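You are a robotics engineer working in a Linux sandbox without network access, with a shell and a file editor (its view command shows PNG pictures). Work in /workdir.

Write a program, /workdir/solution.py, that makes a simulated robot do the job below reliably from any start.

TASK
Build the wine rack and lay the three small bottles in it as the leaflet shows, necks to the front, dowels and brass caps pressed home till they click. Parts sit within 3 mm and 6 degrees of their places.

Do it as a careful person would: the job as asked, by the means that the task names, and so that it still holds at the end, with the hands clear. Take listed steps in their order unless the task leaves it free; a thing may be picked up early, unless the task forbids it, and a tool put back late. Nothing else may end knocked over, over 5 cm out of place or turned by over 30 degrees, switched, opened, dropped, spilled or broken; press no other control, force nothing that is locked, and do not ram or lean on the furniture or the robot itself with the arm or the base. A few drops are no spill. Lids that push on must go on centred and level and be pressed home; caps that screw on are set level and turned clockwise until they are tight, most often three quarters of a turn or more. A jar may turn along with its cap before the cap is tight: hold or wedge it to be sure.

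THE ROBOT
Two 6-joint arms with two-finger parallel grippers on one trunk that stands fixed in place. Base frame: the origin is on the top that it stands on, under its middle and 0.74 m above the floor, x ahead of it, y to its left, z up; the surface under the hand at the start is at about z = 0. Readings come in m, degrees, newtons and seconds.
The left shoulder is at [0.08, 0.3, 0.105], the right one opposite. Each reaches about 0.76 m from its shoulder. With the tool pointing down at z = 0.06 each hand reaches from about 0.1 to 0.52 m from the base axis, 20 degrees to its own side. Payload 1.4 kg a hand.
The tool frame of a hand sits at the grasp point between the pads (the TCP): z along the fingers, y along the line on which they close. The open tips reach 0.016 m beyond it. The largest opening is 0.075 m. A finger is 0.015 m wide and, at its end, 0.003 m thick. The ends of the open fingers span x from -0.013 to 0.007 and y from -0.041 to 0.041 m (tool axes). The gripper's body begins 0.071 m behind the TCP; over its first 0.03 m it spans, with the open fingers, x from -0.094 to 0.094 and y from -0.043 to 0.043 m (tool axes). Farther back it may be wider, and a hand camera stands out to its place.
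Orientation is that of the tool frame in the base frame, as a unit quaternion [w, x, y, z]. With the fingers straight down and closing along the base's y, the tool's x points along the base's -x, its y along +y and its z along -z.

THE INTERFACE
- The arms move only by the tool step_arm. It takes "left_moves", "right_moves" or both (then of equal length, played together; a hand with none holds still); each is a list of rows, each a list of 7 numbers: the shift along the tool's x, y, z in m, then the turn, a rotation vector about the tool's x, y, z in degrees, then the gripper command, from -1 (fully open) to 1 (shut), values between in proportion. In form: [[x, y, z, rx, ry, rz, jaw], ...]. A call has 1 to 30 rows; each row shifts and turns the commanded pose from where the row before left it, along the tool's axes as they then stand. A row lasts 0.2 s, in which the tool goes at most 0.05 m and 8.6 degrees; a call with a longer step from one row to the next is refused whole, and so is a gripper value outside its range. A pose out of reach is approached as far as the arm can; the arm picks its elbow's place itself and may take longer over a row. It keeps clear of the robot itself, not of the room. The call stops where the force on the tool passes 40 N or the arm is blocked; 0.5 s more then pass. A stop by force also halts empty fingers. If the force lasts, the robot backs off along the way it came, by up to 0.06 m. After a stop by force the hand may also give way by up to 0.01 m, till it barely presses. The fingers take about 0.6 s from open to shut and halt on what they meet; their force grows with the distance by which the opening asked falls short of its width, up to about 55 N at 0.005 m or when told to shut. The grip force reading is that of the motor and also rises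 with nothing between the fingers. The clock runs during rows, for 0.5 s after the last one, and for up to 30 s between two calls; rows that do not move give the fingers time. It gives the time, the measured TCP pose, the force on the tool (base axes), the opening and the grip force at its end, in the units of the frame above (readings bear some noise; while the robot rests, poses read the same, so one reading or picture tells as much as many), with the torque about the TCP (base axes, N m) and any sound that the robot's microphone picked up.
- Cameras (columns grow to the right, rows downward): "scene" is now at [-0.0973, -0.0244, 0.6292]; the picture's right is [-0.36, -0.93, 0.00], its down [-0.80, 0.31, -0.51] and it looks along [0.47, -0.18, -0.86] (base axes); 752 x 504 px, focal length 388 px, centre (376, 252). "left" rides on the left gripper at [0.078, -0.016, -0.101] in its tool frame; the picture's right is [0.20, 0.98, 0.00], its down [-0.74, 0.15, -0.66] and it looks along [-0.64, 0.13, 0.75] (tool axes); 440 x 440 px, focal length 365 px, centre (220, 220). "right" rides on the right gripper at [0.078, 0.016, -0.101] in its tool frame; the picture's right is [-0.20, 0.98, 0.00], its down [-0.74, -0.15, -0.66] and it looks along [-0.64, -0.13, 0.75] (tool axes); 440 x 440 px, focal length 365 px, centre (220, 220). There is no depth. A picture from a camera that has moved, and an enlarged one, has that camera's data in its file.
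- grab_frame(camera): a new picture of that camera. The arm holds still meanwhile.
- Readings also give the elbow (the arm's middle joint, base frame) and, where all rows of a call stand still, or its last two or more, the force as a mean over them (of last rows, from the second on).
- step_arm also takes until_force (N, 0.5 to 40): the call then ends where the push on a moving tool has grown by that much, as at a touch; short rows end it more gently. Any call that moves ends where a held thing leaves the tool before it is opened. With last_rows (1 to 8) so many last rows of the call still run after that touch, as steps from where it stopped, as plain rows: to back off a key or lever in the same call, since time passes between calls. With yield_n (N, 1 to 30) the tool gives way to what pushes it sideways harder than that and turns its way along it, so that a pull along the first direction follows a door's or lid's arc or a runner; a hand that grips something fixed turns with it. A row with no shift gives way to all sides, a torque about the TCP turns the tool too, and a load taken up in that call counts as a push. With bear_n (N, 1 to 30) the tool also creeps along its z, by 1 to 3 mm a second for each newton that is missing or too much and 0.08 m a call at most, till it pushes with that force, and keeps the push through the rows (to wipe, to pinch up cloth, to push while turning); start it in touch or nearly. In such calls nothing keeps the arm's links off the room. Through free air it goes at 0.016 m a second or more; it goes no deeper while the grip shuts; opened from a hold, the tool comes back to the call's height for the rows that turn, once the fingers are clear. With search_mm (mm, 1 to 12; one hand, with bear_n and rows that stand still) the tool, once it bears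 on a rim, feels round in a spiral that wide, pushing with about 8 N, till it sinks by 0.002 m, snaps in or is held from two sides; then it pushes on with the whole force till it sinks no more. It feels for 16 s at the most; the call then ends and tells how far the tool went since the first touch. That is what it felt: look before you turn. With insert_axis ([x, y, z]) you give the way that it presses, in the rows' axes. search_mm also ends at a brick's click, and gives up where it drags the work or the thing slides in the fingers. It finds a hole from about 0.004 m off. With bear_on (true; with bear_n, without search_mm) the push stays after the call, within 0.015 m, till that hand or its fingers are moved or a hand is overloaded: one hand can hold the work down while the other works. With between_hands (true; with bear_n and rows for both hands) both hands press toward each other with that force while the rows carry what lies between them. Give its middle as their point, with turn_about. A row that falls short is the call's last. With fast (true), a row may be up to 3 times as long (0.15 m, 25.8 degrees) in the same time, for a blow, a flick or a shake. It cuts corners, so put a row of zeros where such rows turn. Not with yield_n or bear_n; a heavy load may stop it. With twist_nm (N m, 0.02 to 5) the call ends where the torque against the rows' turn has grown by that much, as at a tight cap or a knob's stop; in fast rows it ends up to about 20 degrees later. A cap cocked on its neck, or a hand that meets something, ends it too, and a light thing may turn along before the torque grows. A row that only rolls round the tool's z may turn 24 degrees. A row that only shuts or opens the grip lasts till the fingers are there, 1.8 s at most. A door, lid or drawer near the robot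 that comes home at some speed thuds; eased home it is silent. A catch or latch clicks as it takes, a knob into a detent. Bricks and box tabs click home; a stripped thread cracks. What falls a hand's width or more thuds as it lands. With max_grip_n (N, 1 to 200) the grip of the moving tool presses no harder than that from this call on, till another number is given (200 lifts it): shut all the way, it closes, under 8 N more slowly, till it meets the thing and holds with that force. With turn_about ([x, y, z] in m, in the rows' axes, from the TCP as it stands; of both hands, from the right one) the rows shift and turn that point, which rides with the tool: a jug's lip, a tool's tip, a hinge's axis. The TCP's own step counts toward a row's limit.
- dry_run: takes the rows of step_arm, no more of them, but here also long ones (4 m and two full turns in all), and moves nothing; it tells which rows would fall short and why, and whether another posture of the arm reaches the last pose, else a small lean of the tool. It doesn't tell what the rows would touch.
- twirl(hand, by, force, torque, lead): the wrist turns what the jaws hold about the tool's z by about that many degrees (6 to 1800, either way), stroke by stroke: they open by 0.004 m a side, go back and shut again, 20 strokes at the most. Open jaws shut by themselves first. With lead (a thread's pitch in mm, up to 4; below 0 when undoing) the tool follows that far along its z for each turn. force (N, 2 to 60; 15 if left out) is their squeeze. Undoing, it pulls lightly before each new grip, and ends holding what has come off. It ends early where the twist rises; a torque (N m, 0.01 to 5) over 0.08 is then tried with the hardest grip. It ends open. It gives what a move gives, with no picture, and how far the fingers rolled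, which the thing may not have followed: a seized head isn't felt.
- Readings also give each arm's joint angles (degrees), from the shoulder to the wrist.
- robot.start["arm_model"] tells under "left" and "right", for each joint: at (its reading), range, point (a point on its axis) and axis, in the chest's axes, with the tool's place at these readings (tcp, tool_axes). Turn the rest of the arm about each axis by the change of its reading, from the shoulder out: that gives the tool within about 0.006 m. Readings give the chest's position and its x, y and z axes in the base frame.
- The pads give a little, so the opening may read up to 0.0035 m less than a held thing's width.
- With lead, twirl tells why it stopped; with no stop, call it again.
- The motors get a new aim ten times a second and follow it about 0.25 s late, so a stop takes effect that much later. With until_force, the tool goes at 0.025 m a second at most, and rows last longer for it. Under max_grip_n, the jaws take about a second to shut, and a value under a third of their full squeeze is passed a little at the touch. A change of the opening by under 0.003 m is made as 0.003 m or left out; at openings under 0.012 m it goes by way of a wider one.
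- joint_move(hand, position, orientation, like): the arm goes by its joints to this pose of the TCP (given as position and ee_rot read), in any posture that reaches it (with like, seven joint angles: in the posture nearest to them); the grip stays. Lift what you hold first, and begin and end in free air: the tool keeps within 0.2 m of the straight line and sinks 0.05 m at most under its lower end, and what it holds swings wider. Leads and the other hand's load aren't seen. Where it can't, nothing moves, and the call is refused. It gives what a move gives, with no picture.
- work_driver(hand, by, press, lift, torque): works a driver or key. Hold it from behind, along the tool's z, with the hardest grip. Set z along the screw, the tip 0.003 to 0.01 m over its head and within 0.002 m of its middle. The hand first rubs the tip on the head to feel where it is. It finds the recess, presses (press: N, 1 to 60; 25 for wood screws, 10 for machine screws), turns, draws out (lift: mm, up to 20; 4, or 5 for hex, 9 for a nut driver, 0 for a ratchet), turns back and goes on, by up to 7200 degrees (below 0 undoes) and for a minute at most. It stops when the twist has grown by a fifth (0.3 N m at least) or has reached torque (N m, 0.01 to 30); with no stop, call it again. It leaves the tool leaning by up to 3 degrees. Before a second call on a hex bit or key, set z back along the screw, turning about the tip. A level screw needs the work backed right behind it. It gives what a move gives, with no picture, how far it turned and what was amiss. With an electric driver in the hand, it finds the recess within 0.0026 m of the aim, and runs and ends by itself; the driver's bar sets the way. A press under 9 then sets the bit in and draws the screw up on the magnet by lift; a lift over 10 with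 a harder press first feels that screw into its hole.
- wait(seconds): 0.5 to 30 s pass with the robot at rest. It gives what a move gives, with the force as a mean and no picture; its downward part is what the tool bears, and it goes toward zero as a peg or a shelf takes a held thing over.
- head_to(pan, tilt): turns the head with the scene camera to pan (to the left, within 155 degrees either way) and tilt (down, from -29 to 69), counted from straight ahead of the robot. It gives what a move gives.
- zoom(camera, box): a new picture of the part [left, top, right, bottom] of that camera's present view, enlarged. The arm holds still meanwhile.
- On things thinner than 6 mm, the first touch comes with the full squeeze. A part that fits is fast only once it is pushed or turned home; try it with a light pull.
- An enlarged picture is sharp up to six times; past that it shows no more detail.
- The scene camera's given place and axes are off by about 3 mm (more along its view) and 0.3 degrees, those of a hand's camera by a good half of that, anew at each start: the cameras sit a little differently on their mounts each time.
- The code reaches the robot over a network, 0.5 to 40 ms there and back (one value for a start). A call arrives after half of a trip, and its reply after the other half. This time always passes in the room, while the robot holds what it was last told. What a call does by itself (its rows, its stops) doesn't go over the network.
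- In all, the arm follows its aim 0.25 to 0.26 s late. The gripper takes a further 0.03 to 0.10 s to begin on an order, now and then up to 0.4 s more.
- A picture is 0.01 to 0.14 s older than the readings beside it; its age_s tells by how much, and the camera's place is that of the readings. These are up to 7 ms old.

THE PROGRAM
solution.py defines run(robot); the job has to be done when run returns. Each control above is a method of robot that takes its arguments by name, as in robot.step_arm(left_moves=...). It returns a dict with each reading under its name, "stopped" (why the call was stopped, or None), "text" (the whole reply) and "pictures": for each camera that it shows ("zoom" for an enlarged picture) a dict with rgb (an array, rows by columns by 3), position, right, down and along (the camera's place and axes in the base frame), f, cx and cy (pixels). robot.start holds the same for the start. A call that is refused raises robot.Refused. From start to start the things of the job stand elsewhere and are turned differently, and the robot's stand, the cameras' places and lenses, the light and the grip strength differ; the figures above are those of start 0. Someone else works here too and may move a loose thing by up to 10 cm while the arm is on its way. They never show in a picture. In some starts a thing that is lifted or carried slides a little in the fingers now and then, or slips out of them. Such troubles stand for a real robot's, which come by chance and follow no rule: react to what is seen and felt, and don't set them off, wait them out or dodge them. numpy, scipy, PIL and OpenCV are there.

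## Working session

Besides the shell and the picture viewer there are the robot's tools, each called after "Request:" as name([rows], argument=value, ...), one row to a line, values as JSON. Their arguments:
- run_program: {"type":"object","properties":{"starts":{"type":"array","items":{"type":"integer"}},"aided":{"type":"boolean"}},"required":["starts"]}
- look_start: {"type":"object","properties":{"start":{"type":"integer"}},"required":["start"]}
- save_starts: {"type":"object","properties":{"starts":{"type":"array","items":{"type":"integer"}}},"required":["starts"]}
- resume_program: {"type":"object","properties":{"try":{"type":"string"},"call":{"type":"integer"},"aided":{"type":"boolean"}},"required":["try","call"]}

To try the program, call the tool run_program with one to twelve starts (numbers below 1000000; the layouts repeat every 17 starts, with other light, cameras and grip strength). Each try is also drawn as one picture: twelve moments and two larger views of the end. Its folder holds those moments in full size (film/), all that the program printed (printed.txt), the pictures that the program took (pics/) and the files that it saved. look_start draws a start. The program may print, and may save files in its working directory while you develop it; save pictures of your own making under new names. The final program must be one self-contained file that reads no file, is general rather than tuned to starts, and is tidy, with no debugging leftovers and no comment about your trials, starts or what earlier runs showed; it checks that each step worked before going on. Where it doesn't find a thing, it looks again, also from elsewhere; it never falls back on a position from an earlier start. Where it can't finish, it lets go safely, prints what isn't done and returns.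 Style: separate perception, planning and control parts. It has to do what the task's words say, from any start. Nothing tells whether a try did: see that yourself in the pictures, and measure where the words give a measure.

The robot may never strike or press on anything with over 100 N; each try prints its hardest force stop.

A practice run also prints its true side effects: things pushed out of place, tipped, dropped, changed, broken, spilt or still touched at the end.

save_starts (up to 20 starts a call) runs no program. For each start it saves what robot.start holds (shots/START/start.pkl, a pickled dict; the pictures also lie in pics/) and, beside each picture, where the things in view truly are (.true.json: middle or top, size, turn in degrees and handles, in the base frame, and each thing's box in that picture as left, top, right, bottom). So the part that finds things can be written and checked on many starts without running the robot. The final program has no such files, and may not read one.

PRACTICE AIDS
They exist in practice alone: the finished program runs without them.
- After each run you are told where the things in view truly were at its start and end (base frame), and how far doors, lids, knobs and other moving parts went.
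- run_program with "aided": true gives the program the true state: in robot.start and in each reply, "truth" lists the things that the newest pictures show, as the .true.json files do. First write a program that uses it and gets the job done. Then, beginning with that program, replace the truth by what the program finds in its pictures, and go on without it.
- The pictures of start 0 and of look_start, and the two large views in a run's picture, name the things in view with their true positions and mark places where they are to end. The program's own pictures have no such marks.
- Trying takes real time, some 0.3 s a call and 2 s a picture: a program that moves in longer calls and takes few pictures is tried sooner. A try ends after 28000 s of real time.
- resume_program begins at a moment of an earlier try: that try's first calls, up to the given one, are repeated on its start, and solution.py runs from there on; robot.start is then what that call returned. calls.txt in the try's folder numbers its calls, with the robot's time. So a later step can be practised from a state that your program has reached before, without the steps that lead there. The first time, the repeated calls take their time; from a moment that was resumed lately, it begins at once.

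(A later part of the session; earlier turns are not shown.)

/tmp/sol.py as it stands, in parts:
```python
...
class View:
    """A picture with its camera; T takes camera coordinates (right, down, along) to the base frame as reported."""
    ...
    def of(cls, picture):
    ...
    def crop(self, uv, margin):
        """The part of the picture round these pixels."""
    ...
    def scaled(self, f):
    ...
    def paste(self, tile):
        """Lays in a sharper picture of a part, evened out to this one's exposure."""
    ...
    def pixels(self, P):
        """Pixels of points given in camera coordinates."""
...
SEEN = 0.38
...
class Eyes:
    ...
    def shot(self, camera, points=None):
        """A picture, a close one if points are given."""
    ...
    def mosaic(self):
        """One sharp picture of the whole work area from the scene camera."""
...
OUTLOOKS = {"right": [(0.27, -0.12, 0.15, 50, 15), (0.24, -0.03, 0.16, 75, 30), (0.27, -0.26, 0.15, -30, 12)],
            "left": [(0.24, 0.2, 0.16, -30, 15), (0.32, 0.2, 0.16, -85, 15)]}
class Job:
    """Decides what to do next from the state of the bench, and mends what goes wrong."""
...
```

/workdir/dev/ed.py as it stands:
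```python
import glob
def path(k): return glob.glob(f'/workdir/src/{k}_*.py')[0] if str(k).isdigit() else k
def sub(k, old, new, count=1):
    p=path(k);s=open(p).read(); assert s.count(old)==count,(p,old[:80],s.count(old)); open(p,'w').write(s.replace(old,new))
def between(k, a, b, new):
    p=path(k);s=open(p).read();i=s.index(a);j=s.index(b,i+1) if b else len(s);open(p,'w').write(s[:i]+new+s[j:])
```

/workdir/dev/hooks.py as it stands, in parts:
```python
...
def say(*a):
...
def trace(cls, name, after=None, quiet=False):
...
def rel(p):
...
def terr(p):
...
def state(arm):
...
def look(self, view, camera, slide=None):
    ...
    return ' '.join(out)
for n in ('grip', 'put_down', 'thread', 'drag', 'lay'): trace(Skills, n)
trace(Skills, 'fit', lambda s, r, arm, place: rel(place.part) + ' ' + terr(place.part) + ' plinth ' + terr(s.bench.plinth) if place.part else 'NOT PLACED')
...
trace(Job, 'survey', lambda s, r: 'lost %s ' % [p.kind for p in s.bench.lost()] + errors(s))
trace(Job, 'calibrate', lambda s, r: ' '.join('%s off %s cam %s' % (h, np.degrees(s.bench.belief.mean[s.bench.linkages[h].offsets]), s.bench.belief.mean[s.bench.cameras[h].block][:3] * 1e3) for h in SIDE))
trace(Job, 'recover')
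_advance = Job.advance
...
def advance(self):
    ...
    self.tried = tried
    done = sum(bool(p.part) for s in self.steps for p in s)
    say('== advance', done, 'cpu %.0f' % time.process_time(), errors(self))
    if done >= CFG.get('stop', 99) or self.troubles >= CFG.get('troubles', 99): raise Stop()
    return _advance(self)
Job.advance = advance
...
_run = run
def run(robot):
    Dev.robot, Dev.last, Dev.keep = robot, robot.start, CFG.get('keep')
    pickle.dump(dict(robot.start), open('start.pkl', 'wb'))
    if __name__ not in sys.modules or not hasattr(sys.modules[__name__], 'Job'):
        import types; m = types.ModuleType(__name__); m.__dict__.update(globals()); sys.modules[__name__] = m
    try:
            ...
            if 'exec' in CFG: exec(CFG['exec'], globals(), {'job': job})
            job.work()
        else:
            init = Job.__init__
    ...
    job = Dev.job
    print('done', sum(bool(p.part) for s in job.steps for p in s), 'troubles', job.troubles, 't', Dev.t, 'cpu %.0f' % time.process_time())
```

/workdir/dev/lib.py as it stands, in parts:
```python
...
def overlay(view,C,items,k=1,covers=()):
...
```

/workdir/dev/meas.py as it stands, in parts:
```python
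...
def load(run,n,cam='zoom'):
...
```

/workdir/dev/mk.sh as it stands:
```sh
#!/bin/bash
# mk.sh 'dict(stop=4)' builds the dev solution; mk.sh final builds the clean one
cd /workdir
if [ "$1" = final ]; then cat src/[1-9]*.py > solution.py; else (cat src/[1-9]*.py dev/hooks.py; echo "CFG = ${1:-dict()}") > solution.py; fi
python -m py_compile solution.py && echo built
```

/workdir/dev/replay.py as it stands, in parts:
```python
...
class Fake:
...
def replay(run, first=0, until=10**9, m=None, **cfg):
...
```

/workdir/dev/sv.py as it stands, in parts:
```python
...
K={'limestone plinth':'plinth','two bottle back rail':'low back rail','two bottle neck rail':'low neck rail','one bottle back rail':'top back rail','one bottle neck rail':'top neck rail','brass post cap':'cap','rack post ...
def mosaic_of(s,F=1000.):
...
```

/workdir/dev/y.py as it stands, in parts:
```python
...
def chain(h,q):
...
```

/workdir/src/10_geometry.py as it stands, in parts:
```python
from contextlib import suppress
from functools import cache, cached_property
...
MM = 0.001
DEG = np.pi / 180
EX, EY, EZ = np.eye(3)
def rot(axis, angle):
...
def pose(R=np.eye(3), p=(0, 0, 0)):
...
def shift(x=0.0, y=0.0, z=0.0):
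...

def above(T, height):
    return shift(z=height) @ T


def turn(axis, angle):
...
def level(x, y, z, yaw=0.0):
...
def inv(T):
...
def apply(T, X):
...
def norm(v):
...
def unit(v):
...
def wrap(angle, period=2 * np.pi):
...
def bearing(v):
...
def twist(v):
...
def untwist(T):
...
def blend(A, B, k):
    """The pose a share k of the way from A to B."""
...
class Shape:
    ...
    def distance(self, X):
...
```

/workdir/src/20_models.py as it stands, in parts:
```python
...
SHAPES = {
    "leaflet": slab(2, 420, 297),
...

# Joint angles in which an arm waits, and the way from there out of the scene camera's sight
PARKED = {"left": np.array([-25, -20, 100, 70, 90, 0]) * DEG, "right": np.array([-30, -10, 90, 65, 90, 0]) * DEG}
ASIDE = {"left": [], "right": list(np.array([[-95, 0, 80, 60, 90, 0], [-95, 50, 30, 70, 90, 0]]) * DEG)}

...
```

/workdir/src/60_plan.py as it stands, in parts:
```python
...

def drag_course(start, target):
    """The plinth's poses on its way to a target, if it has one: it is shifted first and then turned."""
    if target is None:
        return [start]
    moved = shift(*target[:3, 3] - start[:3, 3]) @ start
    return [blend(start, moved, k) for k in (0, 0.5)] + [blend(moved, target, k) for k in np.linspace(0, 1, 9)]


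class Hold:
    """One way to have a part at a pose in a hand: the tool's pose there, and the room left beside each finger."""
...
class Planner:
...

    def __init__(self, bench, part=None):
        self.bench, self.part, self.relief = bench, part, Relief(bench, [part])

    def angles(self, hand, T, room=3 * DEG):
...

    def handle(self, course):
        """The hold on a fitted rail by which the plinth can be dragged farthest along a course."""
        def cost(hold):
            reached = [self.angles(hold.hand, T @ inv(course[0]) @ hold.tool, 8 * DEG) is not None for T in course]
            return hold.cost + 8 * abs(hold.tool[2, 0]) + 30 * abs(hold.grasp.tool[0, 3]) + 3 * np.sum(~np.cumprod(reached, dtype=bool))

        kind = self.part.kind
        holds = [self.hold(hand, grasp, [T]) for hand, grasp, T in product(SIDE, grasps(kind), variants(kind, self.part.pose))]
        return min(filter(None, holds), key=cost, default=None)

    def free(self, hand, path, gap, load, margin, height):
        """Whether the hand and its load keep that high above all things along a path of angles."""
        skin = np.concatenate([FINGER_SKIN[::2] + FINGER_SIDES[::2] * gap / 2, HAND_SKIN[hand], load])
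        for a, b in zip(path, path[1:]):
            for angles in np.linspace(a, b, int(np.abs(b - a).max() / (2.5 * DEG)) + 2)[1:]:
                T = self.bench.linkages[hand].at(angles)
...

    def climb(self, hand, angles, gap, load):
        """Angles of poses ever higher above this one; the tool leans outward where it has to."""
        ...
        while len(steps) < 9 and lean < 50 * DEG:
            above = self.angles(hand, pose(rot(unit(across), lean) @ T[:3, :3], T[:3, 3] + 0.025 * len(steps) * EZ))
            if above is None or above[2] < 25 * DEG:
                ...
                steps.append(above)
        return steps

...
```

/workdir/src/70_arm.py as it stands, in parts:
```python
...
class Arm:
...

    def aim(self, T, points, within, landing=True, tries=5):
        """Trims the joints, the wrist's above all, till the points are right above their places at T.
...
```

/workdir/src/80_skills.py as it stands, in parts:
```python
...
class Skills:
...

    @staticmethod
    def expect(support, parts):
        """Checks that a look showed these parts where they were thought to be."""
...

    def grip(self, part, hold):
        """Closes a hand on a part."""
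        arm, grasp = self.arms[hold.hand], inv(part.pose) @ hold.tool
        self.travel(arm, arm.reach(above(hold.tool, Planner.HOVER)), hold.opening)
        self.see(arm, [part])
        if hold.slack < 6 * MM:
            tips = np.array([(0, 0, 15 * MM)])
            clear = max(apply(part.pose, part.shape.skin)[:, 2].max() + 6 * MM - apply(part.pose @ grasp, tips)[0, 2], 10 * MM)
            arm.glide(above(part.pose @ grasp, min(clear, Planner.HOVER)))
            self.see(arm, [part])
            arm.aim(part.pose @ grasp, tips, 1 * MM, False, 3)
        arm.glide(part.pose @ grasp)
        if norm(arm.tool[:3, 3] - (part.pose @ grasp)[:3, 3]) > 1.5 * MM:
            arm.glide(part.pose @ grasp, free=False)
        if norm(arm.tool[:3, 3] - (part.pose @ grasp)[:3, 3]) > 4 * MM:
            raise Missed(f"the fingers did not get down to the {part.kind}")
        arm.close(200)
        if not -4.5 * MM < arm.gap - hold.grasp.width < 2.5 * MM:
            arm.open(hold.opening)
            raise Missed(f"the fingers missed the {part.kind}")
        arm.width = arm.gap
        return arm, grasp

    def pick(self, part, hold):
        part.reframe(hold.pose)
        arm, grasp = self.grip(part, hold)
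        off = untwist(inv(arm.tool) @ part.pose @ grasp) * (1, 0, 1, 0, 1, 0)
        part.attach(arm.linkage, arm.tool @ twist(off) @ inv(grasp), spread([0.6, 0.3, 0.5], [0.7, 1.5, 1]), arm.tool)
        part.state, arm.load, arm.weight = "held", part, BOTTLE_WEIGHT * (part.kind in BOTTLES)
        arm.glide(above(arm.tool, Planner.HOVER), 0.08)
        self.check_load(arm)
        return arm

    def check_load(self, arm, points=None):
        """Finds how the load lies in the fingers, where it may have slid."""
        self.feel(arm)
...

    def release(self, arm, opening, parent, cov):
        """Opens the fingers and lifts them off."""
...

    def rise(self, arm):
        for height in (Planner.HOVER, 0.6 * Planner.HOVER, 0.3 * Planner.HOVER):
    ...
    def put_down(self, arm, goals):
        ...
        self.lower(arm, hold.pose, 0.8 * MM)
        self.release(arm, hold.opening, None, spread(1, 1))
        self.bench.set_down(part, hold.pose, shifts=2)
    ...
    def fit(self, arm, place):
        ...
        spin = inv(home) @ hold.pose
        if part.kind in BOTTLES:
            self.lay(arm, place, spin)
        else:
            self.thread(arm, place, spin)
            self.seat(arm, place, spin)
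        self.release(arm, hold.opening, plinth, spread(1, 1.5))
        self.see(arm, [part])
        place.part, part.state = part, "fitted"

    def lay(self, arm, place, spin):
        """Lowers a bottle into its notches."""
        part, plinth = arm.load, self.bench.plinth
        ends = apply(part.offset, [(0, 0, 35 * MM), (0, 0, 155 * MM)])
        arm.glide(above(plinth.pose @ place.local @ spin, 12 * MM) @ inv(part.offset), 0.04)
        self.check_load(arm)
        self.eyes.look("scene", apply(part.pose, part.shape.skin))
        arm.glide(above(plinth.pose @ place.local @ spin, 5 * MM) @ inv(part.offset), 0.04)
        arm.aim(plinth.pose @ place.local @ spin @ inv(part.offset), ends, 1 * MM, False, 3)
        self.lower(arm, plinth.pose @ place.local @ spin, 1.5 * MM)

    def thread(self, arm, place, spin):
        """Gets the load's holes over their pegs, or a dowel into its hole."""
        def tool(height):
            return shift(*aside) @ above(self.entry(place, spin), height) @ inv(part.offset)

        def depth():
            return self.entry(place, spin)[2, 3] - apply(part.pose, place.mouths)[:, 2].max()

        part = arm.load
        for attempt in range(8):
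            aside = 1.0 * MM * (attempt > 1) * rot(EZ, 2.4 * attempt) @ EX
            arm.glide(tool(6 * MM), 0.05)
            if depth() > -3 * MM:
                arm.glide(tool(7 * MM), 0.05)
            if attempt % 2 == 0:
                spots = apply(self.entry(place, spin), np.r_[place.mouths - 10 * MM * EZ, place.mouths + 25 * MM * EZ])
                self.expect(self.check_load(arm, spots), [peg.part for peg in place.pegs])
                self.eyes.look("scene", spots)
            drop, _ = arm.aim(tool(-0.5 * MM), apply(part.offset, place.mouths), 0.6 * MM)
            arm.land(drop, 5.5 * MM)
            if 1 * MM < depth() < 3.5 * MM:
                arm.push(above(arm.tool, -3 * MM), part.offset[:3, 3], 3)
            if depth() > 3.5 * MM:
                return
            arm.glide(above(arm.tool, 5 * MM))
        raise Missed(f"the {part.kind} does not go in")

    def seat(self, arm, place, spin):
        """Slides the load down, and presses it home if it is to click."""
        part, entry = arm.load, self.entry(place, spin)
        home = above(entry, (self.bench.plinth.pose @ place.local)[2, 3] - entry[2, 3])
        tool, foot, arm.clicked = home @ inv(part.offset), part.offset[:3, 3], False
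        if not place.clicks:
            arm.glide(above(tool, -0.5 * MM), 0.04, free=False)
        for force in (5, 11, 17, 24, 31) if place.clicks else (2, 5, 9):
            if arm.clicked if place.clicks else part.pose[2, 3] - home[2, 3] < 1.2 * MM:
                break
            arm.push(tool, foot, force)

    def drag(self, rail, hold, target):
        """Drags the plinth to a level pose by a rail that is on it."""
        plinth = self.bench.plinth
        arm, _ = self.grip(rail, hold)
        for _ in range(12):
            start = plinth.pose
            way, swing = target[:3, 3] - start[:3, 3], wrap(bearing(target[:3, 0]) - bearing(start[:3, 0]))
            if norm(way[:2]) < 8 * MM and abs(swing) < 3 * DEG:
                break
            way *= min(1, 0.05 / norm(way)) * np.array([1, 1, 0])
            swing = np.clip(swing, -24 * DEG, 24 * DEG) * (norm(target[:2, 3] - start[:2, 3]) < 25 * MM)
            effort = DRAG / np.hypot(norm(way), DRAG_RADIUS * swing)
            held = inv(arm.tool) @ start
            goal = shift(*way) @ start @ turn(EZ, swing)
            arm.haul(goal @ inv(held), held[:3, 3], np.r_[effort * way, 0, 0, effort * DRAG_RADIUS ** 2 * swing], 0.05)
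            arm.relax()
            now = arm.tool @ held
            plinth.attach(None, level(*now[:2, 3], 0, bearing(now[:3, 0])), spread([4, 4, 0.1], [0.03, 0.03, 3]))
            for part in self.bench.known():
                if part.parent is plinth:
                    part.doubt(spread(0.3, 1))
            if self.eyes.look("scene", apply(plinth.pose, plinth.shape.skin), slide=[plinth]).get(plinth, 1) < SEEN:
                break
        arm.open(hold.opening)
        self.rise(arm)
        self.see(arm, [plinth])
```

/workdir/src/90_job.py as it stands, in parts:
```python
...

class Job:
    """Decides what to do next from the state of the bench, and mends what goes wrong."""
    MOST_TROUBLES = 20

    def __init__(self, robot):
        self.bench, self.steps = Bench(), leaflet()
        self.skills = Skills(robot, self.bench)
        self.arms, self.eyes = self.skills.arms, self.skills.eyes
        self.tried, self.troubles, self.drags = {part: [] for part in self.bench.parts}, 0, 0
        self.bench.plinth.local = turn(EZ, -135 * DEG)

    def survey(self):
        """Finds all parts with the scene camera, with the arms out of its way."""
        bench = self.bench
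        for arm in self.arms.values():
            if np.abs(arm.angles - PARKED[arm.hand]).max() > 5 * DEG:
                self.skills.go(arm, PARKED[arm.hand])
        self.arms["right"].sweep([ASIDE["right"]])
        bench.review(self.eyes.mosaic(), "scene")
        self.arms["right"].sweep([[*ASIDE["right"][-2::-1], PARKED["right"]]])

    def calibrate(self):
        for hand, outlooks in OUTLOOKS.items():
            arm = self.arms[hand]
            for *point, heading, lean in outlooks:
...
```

View /workdir/pics/r.png

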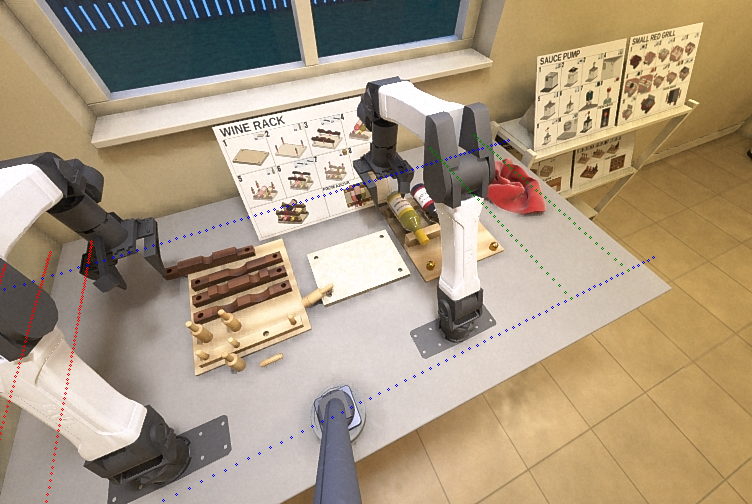

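```bash
cd /workdir/dev; cat > e.py <<'E'
from ed import *
between(60,'            above = self.angles(hand, pose(rot','        return steps','''            higher = self.angles(hand, pose(rot(unit(across), lean) @ T[:3, :3], T[:3, 3] + 0.025 * len(steps) * EZ))
            if higher is None or higher[2] < 25 * DEG:
                lean += 6 * DEG
            elif lean and not self.free(hand, [steps[-1], higher], gap, load, 3, 2 * MM):
                break
            else:
                steps.append(higher)
''')
between(60,'def drag_course','class Hold','''def drag_course(start, target):
    """The plinth's poses on its way to a target: it is shifted first and then turned."""
    moved = shift(*target[:3, 3] - start[:3, 3]) @ start
    return [blend(start, moved, k) for k in (0, 0.5)] + [blend(moved, target, k) for k in np.linspace(0, 1, 9)]


''')
sub(60,'''    def __init__(self, bench, part=None):
        self.bench, self.part, self.relief = bench, part, Relief(bench, [part])
''','''    def __init__(self, bench, part=None, without=()):
        self.bench, self.part, self.relief = bench, part, Relief(bench, [part, *without])
''')
between(60,'    def handle(','    def free(','''    def handle(self, course):
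        """The hold on a fitted part by which the plinth can be dragged farthest along a course."""
        def cost(hold):
            reached = [self.angles(hold.hand, T @ inv(course[0]) @ hold.tool, 8 * DEG) is not None for T in course]
            return hold.cost + 8 * abs(hold.tool[2, 0]) + 30 * abs(hold.grasp.tool[0, 3]) + 3 * np.sum(~np.cumprod(reached, dtype=bool))

        kind = self.part.kind
        holds = [self.hold(hand, grasp, [T]) for hand, grasp, T in product(SIDE, grasps(kind), variants(kind, self.part.pose)) if grasp.risk < 2]
        return min(filter(None, holds), key=cost, default=None)

    def purchase(self):
        """The best hold for pressing on the part where it is."""
        return min(self.holds(self.part.pose).values(), key=lambda hold: hold.cost + hold.grasp.cost + hold.grasp.risk, default=None)

''')
between(80,'    @staticmethod\n    def expect','    def grip','''    def expect(self, support, parts):
        """Checks that a look showed these parts where they were thought to be."""
        for part in parts:
            if support.get(part, 1) < SEEN:
                self.bench.refute(part)
                raise Missed(f"the {part.kind} is not where it was")

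''')
between(80,'    def grip','    def check_load','''    def grip(self, part, hold):
        """Closes a hand on a part."""
        part.reframe(hold.pose)
        arm, grasp = self.arms[hold.hand], hold.grasp.tool
        self.travel(arm, arm.reach(above(hold.tool, Planner.HOVER)), hold.opening)
        self.see(arm, [part])
        if hold.slack < 6 * MM:
            tips = np.array([(0, 0, 15 * MM)])
            clear = max(apply(part.pose, part.shape.skin)[:, 2].max() + 6 * MM - apply(part.pose @ grasp, tips)[0, 2], 10 * MM)
            arm.glide(above(part.pose @ grasp, min(clear, Planner.HOVER)))
            self.see(arm, [part])
            arm.aim(part.pose @ grasp, tips, 1 * MM, False, 3)
        goal = part.pose @ grasp
        arm.arrive(goal, 1.5 * MM)
        if norm(arm.tool[:3, 3] - goal[:3, 3]) > 4 * MM:
            raise Missed(f"the fingers did not get down to the {part.kind}")
        arm.close(200)
        if not -4.5 * MM < arm.gap - hold.grasp.width < 2.5 * MM:
            arm.open(hold.opening)
            self.bench.refute(part)
            raise Missed(f"the fingers missed the {part.kind}")
        off = untwist(inv(arm.tool) @ goal) * (1, 0, 1, 0, 1, 0)
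        part.attach(arm.linkage, arm.tool @ twist(off) @ inv(grasp), spread([0.6, 0.3, 0.5], [0.7, 1.5, 1]), arm.tool)
        arm.load, arm.width = part, arm.gap
        return arm

    def pick(self, part, hold):
        arm = self.grip(part, hold)
        self.bench.vacate(part)
        part.state, arm.weight = "held", BOTTLE_WEIGHT * (part.kind in BOTTLES)
        arm.glide(above(arm.tool, Planner.HOVER), 0.08)
        self.check_load(arm)
        return arm

''')
between(80,'    def release','    def rise','''    def release(self, arm, opening, parent):
        """Opens the fingers and lifts them off."""
        arm.weight = 0.0
        arm.relax()
        part, T = arm.load, arm.load.pose
        arm.open(opening)
        part.attach(parent, T, spread(1, 1.5))
        part.state, arm.load = "loose" if part.state == "held" else part.state, None
        self.rise(arm)

''')
sub(80,'self.release(arm, hold.opening, None, spread(1, 1))','self.release(arm, hold.opening, None)')
between(80,'''        if part.kind in BOTTLES:
            self.lay(arm, place, spin)''','    def lay','''        if part.kind in BOTTLES:
            self.lay(arm, place, spin)
        else:
            self.thread(arm, place, spin)
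        self.bench.fill(place, part)
        with self.letting_go(arm, hold):
            self.seat(arm, place, spin)

    def mend(self, place, hold):
        """Sets a part right that sits poorly in its place."""
        arm = self.grip(place.part, hold)
        with self.letting_go(arm, hold):
            self.true_up(arm, place)
            self.seat(arm, place, self.spin(place))

    @contextmanager
    def letting_go(self, arm, hold):
        """Leaves the load in the rack, come what may, and looks how it sits."""
        part = arm.load
        try:
            yield
        finally:
            if arm.load:
                self.release(arm, hold.opening, self.bench.plinth)
        self.see(arm, [part, self.bench.plinth])

    def spin(self, place):
        """The turn that takes a place's frame to the one in which its part is held."""
        home = self.bench.plinth.pose @ place.local
        if place.kind in RAILS:
            return turn(EZ, np.pi * (home[:3, 0] @ place.part.pose[:3, 0] < 0))
        return turn(EZ, bearing((inv(home) @ place.part.pose)[:3, 0]))

    def true_up(self, arm, place):
        """Moves a part that is in its place within its play, till it is square."""
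        for _ in range(2):
            self.check_load(arm)
            home = self.bench.plinth.pose @ place.local @ self.spin(place)
            home[2, 3] = place.part.pose[2, 3] + 2 * MM * (place.kind in BOTTLES)
            arm.arrive(home @ inv(place.part.offset), 0.6 * MM, False)

''')
sub(80,'''            if depth() > 3.5 * MM:
                return
''','''            if depth() > 3.5 * MM:
                return
            if len(place.mouths) == 1:
                support, top = (place.pegs[0].part, place.pegs[0].part.shape.length) if place.pegs else (self.bench.plinth, 16 * MM)
                self.bench.touch(part, place.mouths[0], support, top - 0.5 * MM)
''')
between(80,'    def seat',None,'''    def seat(self, arm, place, spin):
        """Slides the load down, and presses it home if it is to click."""
        part, home = arm.load, self.bench.plinth.pose @ place.local @ spin
        if part.kind in BOTTLES:
            return self.lower(arm, home, 1.5 * MM)
        if place.kind in ("post", "cap") or place.pegs and not place.mends:
            entry = self.entry(place, spin)
            home = above(entry, home[2, 3] - entry[2, 3])
        tool, foot, arm.clicked = home @ inv(part.offset), part.offset[:3, 3], part.clicked
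        if not place.clicks:
            arm.glide(above(tool, -0.5 * MM), 0.04, free=False)
        for force in (5, 11, 17, 24, 31) if place.clicks else (2, 5, 9):
            if arm.clicked if place.clicks else part.pose[2, 3] - home[2, 3] < 1.2 * MM:
                break
            arm.push(tool, foot, force)
        part.clicked = arm.clicked

    def drag(self, place, hold, target):
        """Drags the plinth to a level pose by a rail that is on it, or only to its middle by a dowel, about which it swivels."""
        plinth, arm = self.bench.plinth, self.grip(place.part, hold)
        with self.letting_go(arm, hold):
            for _ in range(12):
                start, pivot = plinth.pose, place.part.pose[:3, 3] if place.clicks else plinth.pose[:3, 3]
                way, swing = (target - start)[:3, 3] * (1, 1, 0), wrap(bearing(target[:3, 0]) - bearing(start[:3, 0]))
                if norm(way) < 8 * MM and abs(swing) < 3 * DEG or norm(way) < 20 * MM and place.clicks:
                    break
                swing = np.clip(swing, -24 * DEG, 24 * DEG) * (norm(way) < 25 * MM)
                way *= min(1, 0.05 / norm(way))
                effort = DRAG / np.hypot(norm(way), DRAG_RADIUS * swing)
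                held, goal = inv(arm.tool) @ start, shift(*way) @ start @ turn(EZ, swing * (not place.clicks))
                wrench = np.r_[effort * way, 0, 0, effort * DRAG_RADIUS ** 2 * swing * (not place.clicks)]
                arm.haul(goal @ inv(held), apply(inv(arm.tool), pivot), wrench, 0.05)
                arm.relax()
                self.feel(arm)
                lever, now = pivot - start[:3, 3], arm.tool @ held
                now = about(now[:3, 3] + lever, np.cross(lever, way)[2] / (DRAG_RADIUS ** 2 + lever @ lever)) @ now
                plinth.attach(None, level(*now[:2, 3], 0, bearing(now[:3, 0])), spread([4, 4, 0.1], [0.03, 0.03, 3]))
                for part in self.bench.known():
                    if part.parent is plinth:
                        part.doubt(spread(0.3, 1))
                self.expect(self.eyes.look("scene", apply(plinth.pose, plinth.shape.skin), slide=[plinth]), [plinth])
            self.true_up(arm, place)


''')
sub(80,'''        self.lower(arm, plinth.pose @ place.local @ spin, 1.5 * MM)
''','')
sub(80,'"""Lowers a bottle into its notches."""','"""Lines a bottle up just above its notches."""')
sub(70,'    def aim(','''    def arrive(self, T, within, free=True):
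        """Glides to T, and makes up for what is then missing."""
        for attempt in range(4):
            if norm(apply(self.tool, FINGERS[1].skin[::40]) - apply(T, FINGERS[1].skin[::40])).min() < within:
                break
            self.glide(T, free=free and not attempt)

    def aim(''')
sub(70,'''            if norm(apply(self.tool, FINGERS[1].skin[::40]) - apply(T, FINGERS[1].skin[::40])).min() < within:
''','''            error = untwist(inv(self.tool) @ T)
            if max(norm(error[:3]), 0.05 * norm(error[3:])) < within:
''')
sub(10,'from contextlib import suppress','from contextlib import contextmanager, suppress')
sub(10,'def above(T, height):','''def about(point, yaw):
    """A turn about the upright through a point."""
    return shift(*point) @ turn(EZ, yaw) @ shift(*-point)


def above(T, height):''')
between(90,'class Job:','    def calibrate','''class Job:
    """Decides what to do next from the state of the bench, and mends what goes wrong."""
    MOST_TROUBLES, MOST_DRAGS = 25, 6

    def __init__(self, robot):
        self.bench = Bench()
        self.skills = Skills(robot, self.bench)
        self.arms, self.eyes = self.skills.arms, self.skills.eyes
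        self.tried, self.troubles, self.drags, self.calibrated = {part: [] for part in self.bench.parts}, 0, 0, False

    def park(self):
        for arm in sorted(self.arms.values(), key=lambda arm: -np.abs(arm.angles - PARKED[arm.hand]).max()):
            if np.abs(arm.angles - PARKED[arm.hand]).max() > 5 * DEG:
                self.skills.go(arm, PARKED[arm.hand])

    def survey(self):
        """Finds all parts with the scene camera, with the arms out of its way."""
        self.park()
        self.arms["right"].sweep([ASIDE])
        view = self.eyes.mosaic()
        self.bench.review(view, "scene")
        self.arms["right"].sweep([[ASIDE[0], PARKED["right"]]])

''')
between(90,'    def calibrate','def run(','''    def tour(self):
        """Looks the bench over with the hands' cameras, which also shows how far the arms are off their readings."""
        for hand, outlooks in OUTLOOKS.items():
            arm = self.arms[hand]
            for *point, heading, lean in outlooks:
                T = shift(*point) @ tool_turn(heading * DEG, lean * DEG)
                self.skills.travel(arm, arm.reach(Planner(self.bench).clear_of_all(hand, T)))
                view = self.eyes.shot(hand)
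                for part, support in self.bench.look(view, hand).items():
                    if support < GONE:
                        self.bench.refute(part)
                if self.calibrated and self.bench.lost():
                    self.bench.search(view, hand, 1.3)
        self.calibrated = True

    def facing(self):
        """The plinth's pose for building: between the boards, with its front to the robot."""
        boards, now = [board.pose for board in self.bench.known(*BOARDS)], self.bench.plinth.pose
        if len(boards) < 2:
            return level(*now[:2, 3], 0, -np.pi / 2)
        x, y = np.mean([T[:2, 3] for T in boards], 0)
        return level(x - 0.04, y, 0, np.mean([bearing(T[:, 0]) for T in boards]) - np.pi / 2)

    def carry(self, part, goals, place=None):
        """Makes the next move of a part's route to one of the goal poses; tells whether there is a route."""
        _, start, end, last = Planner(self.bench, part).route(goals, place is not None, self.tried[part])
        if start is None:
            return False
        self.tried[part].append((start.hand, start.grasp))
        arm = self.skills.pick(part, start)
        if last and place:
            self.skills.fit(arm, place)
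        else:
            self.skills.put_down(arm, [end.pose])
        return True

    def clear(self, part, keep_out=()):
        """Moves a loose part out of these circles and away from where the plinth is and is to be."""
        keep_out = [*keep_out, *((T[:3, 3], 0.175) for T in (self.bench.plinth.pose, self.facing()))]
        goals = Planner(self.bench, part).resting_places(part.middle, True, 8, keep_out)
        return bool(goals) and self.carry(part, goals)

    def loose(self, *kinds):
        return [part for part in self.bench.known(*kinds) if part.state == "loose" and part.kind not in ["plinth", *FIXTURES]]

    def adopt(self):
        """Takes on a loose part that is found in a free place."""
        for place in self.bench.free_places():
            for part in self.loose(place.kind):
                aside, up = place.error(inv(self.bench.plinth.pose) @ part.pose)
                if aside < 5 * MM and up < 9 * MM:
                    part.attach(self.bench.plinth, part.pose, spread(1, 1))
                    self.bench.fill(place, part)
                    return True
        return False

    def flaw(self, place):
        """What is amiss with the part in a place, if anything."""
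        aside, up = place.error(inv(self.bench.plinth.pose) @ place.part.pose)
        if place.clicks and not place.part.clicked:
            return "did not click"
        if up > 2.4 * MM:
            return "is not fully down"
        return "is not square" if aside > (2.2 if place.local[2, 3] < 20 * MM or place.kind in BOTTLES else 4) * MM else None

    def fitted(self, *kinds):
        return [place for place in chain(*self.bench.steps) if place.part and place.part.state == "fitted" and (not kinds or place.kind in kinds)]

    def mend(self):
        for place in self.fitted():
            if place.mends < 2 and self.flaw(place):
                place.mends += 1
                if hold := Planner(self.bench, place.part).purchase():
                    self.skills.mend(place, hold)
                    return True
        return False

    def make_room(self):
        """Clears the plinth's surroundings and drags it to where the arms work well and its front faces the robot."""
        plinth, places, target = self.bench.plinth, self.bench.free_places(), self.facing()
        now, kinds = plinth.pose, [place.kind for place in places]
        far, askew = norm(now[:2, 3] - target[:2, 3]) > 35 * MM, abs(bearing((inv(target) @ now)[:, 0])) > 10 * DEG
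        cramped = far and any(place.kind == "dowel" and cramped_spot((now @ place.local)[:3, 3]) for place in places)
        due = (far or askew) and self.drags < self.MOST_DRAGS and not any(place.part for place in self.bench.steps[2])
        course = drag_course(now, target if due else now)
        for part in self.loose():
            skin = apply(part.pose, part.shape.skin)
            near = min(plinth.shape.distance(apply(inv(T), skin)).min() for T in course) < 8 * MM
            if near and (part.kind not in kinds or cramped) and self.clear(part):
                return True
        if cramped:
            course = drag_course(now, shift(*(target - now)[:3, 3]) @ now)[:3]
        for place in self.fitted(*(["dowel"] if cramped else RAILS)) if due else ():
            self.drags += 1
            if hold := Planner(self.bench, place.part).handle(course):
                self.skills.drag(place, hold, target)
                return True
        return False

    def build(self):
        """Takes a part to a free place, or else moves something that keeps it from being taken."""
        plinth, places = self.bench.plinth, self.bench.free_places()
        if places[0].kind in ("dowel", "post", "cap"):
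            places.sort(key=lambda place: -norm((plinth.pose @ place.local)[:2, 3] - (0.06, -0.3)))
        for place in places:
            home = plinth.pose @ place.local
            for part in sorted(self.loose(place.kind), key=lambda part: (not part.upright, norm(part.middle - home[:3, 3]))):
                if self.carry(part, [home], place):
                    return True
        for part in self.loose(*(place.kind for place in places)):
            for other in sorted(self.loose(), key=lambda other: other.shape.distance(apply(inv(other.pose), part.middle[None]))[0])[1:4]:
                if Planner(self.bench, part, [other]).holds(part.pose) and self.clear(other, [(part.middle, 0.12)]):
                    return True
        return False

    def advance(self):
        """Does the next piece of work; tells whether there was any."""
        bench = self.bench
        if bench.stale:
            self.survey()
        needed = ["plinth"] + [place.kind for place in bench.free_places()]
        if bench.lost("plinth") or bench.lost(*needed) and not self.loose(*needed):
            self.tour()
            if bench.lost("plinth") or not self.loose(*needed):
                raise Missed(f"the {bench.lost(*needed)[0].kind} is nowhere to be seen")
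        if self.adopt() or self.mend() or bench.free_places() and (self.make_room() or self.build()):
            return True
        if bench.free_places():
            raise Missed(f"there is no way to fit the {bench.free_places()[0].kind}")
        return False

    def free_hands(self):
        """Lifts the hands off what they were at, and sets down what they hold."""
        for arm in self.arms.values():
            if np.abs(arm.angles - PARKED[arm.hand]).max() > 5 * DEG:
                arm.relax()
                with suppress(Missed):
                    self.skills.feel(arm)
                with suppress(Blocked):
                    self.skills.rise(arm)
            if arm.load:
                self.skills.put_down(arm, Planner(self.bench, arm.load).resting_places(arm.load.middle, True, 8))

    def work(self):
        """Goes on till a last survey shows nothing more to do, or the troubles are too many."""
        troubled = checked = False
        while self.troubles < self.MOST_TROUBLES:
            try:
                if troubled or not self.calibrated:
                    self.free_hands() if troubled else None
                    self.survey()
                    troubled = False
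                if not self.calibrated:
                    self.tour()
                if self.advance():
                    checked = False
                elif checked:
                    break
                else:
                    self.survey()
                    checked = True
            except (Missed, Blocked) as trouble:
                print(f"Trouble: {trouble}.")
                self.troubles, troubled = self.troubles + 1, True

    def report(self):
        for place in chain(*self.bench.steps):
            if flaw := self.flaw(place) if place.part else "is not in its place":
                print(f"Not done: a {place.kind} {flaw}.")


''')
between(90,'def run(',None,'''def run(robot):
    job = Job(robot)
    job.work()
    job.report()
''')
sub(20,'''ASIDE = {"left": [], "right": list(np.array([[-95, 0, 80, 60, 90, 0], [-95, 50, 30, 70, 90, 0]]) * DEG)}''','''ASIDE = list(np.array([[-95, 0, 80, 60, 90, 0], [-95, 50, 30, 70, 90, 0]]) * DEG)''')
sub(20,"and the way from there out of the scene camera's sight","and the right one's way from there out of the scene camera's sight")
sub(60,'def drag_course','''def cramped_spot(point):
    """Whether a point is too near the robot for fine work."""
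    return point[0] < 0.14 or min(norm(point[:2] - (0.06, 0.3 * s)) for s in SIDE.values()) < 0.16


def drag_course''')
sub(60,'    def climb(','''    def clear_of_all(self, hand, T):
        """T, raised as far as the empty hand needs."""
        skin = np.concatenate([FINGER_SKIN + FINGER_SIDES * FULL_GAP / 2, HAND_SKIN[hand]])
        return above(T, max(30 * MM - self.relief.over(apply(T, skin), 12), 0))

    def climb(''')
# hooks
h='hooks.py'
sub(h,"for n in ('grip', 'put_down', 'thread', 'drag', 'lay'): trace(Skills, n)","for n in ('grip', 'put_down', 'thread', 'drag', 'lay', 'mend'): trace(Skills, n)\ntrace(Skills, 'true_up', lambda s, r, arm, *a: state(arm), True)\ntrace(Bench, 'refute')\ntrace(Job, 'clear')")
sub(h,"trace(Job, 'calibrate'","trace(Job, 'tour'")
sub(h,"trace(Job, 'recover')","trace(Job, 'free_hands')")
sub(h,"for s in self.steps","for s in self.bench.steps")
sub(h,"for s in job.steps","for s in job.bench.steps")
sub(h,"    return _advance(self)","    for p in self.fitted():\n        if self.flaw(p) and p.mends < 2: say('?? flaw', self.flaw(p), rel(p.part), terr(p.part))\n    return _advance(self)")
sub(h,"            job.work()\n","            job.work(); job.report()\n")
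E
python e.py && ./mk.sh 'dict(troubles=4)'; cat > t2.py <<'E'
from sv import *
import sys
def bench_of(s,v):
    b=Bench();b.cameras['scene'].local=v.T
    b.linkages['left'].update(PARKED['left'],.075);b.linkages['right'].update(np.array([-95,50,30,70,90,0])*DEG,.075)
    return b
def mosaic_run(run):
    import replay
    F=replay.Fake(glob.glob(f'/workdir/runs/{run}')[0]);v=None;truth={}
    for n,name,kw,r in F.log:
        if name=='grab_frame' and v is None:
            b=View.of(dict(r['pictures']['scene'],rgb=cv2.imread(F.files[n])[...,::-1].copy()));v=b.crop(b.pixels(apply(inv(b.T),list(product(*WORK_AREA.T,(0,.09))))),4).scaled(1000)
        elif name=='zoom': v.paste(View.of(dict(r['pictures']['zoom'],rgb=cv2.imread(F.files[n])[...,::-1].copy())))
        elif v is not None: break
        for t in r.get('truth',[]): truth[(t['name'],tuple(t['centre']))]=dict(t,kind=K.get(t['name'],t['name']))
    return v,list(truth.values())
if __name__=='__main__':
  for s in sys.argv[1:]:
    v,tr=mosaic_of(int(s)) if s.isdigit() else mosaic_run(s);b=bench_of(s,v);t=time.process_time();b.search(v,'scene');l1=[p.kind for p in b.lost()]
    if l1: b.search(v,'scene',1.6)
    t=time.process_time()-t
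    out=[];err=[]
    off=np.median([min([p.middle-q['centre'] for p in b.known(q['kind'])],key=norm) for q in tr if b.known(q['kind'])],0)
    for q in tr:
        c=b.known(q['kind']);e=min([norm(p.middle-off-q['centre']) for p in c]+[9])
        if q['kind'] in SHAPES:
            if e>.006: out.append('%s %s off %.0f'%(q['kind'],q['centre'],e*1e3))
            else: err.append(e)
    print(s,'%.0fs'%t,'err %.1f/%.1f'%(np.mean(err)*1e3,max(err)*1e3),'lost',l1,[p.kind for p in b.lost()],out,flush=True)
    cv2.imwrite(f'/workdir/pics/det{s}.png',overlay(v,b.cameras['scene'].pose,[(p.shape,p.pose) for p in b.known()])[...,::-1])
    pickle.dump(b,open(f'/workdir/dev/bench{s}.pkl','wb'))
E
(python t2.py 016_start10 016_start3 016_start6 17 18 19 20 21 22 23 > /tmp/a.txt 2>&1 &  python t2.py 016_start7 24 25 26 27 28 29 30 31 32 33 > /tmp/b.txt 2>&1; wait); cat /tmp/a.txt /tmp/b.txt
```

```text
built
016_start10 18s err 1.5/5.6 lost [] [] []
016_start3 18s err 0.9/1.9 lost [] [] []
016_start6 17s err 1.5/4.3 lost [] [] []
17 19s err 1.1/3.1 lost [] [] []
18 19s err 1.2/2.9 lost [] [] []
19 18s err 0.8/1.8 lost [] [] []
20 18s err 1.4/4.0 lost [] [] []
21 18s err 1.7/3.9 lost [] [] []
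22 18s err 1.4/3.7 lost [] [] []
23 17s err 0.8/2.5 lost [] [] []
016_start7 17s err 0.9/2.2 lost [] [] []
24 16s err 1.6/3.7 lost [] [] []
25 17s err 0.7/1.9 lost [] [] []
26 18s err 1.7/4.0 lost [] [] []
27 19s err 1.5/3.6 lost [] [] ['dowel [0.192, 0.021, 0.015] off 7']
28 19s err 0.8/1.9 lost [] [] []
29 19s err 1.2/3.8 lost ['cap'] ['cap'] ['cap [0.137, -0.446, 0.02] off 69']
30 18s err 0.8/1.9 lost [] [] []
31 18s err 0.8/2.7 lost [] [] []
32 17s err 0.7/1.7 lost [] [] []
33 17s err 1.2/3.5 lost [] [] ['dowel [0.224, 0.007, 0.015] off 90']
```

```bash
cd /workdir; ls; wc -l src/* solution.py; cat dev/mk.sh; cat dev/tr.sh
```

```text
__pycache__
dev
layouts.txt
mont.py
pics
runs
shots
solution.py
src
start0
   254 src/10_geometry.py
   172 src/20_models.py
   168 src/30_pictures.py
   246 src/40_belief.py
   123 src/50_search.py
   247 src/55_bench.py
   291 src/60_plan.py
   225 src/70_arm.py
    55 src/75_eyes.py
   279 src/80_skills.py
   207 src/90_job.py
  2409 solution.py
  4676 total
#!/bin/bash
# mk.sh 'dict(stop=4)' builds the dev solution; mk.sh final builds the clean one
cd /workdir
if [ "$1" = final ]; then cat src/[1-9]*.py > solution.py; else (cat src/[1-9]*.py dev/hooks.py; echo "CFG = ${1:-dict()}") > solution.py; fi
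python -m py_compile solution.py && echo built
#!/bin/bash
# tr.sh RUN [lines before] : what led to each trouble
grep -n -B${2:-8} -A1 -E '\*\*|Traceback' /workdir/runs/$1/dev.txt | cut -d- -f2- | sed -E 's/ +/ /g; s/cpu[0-9.]+ //' | cut -c1-${3:-170}
```

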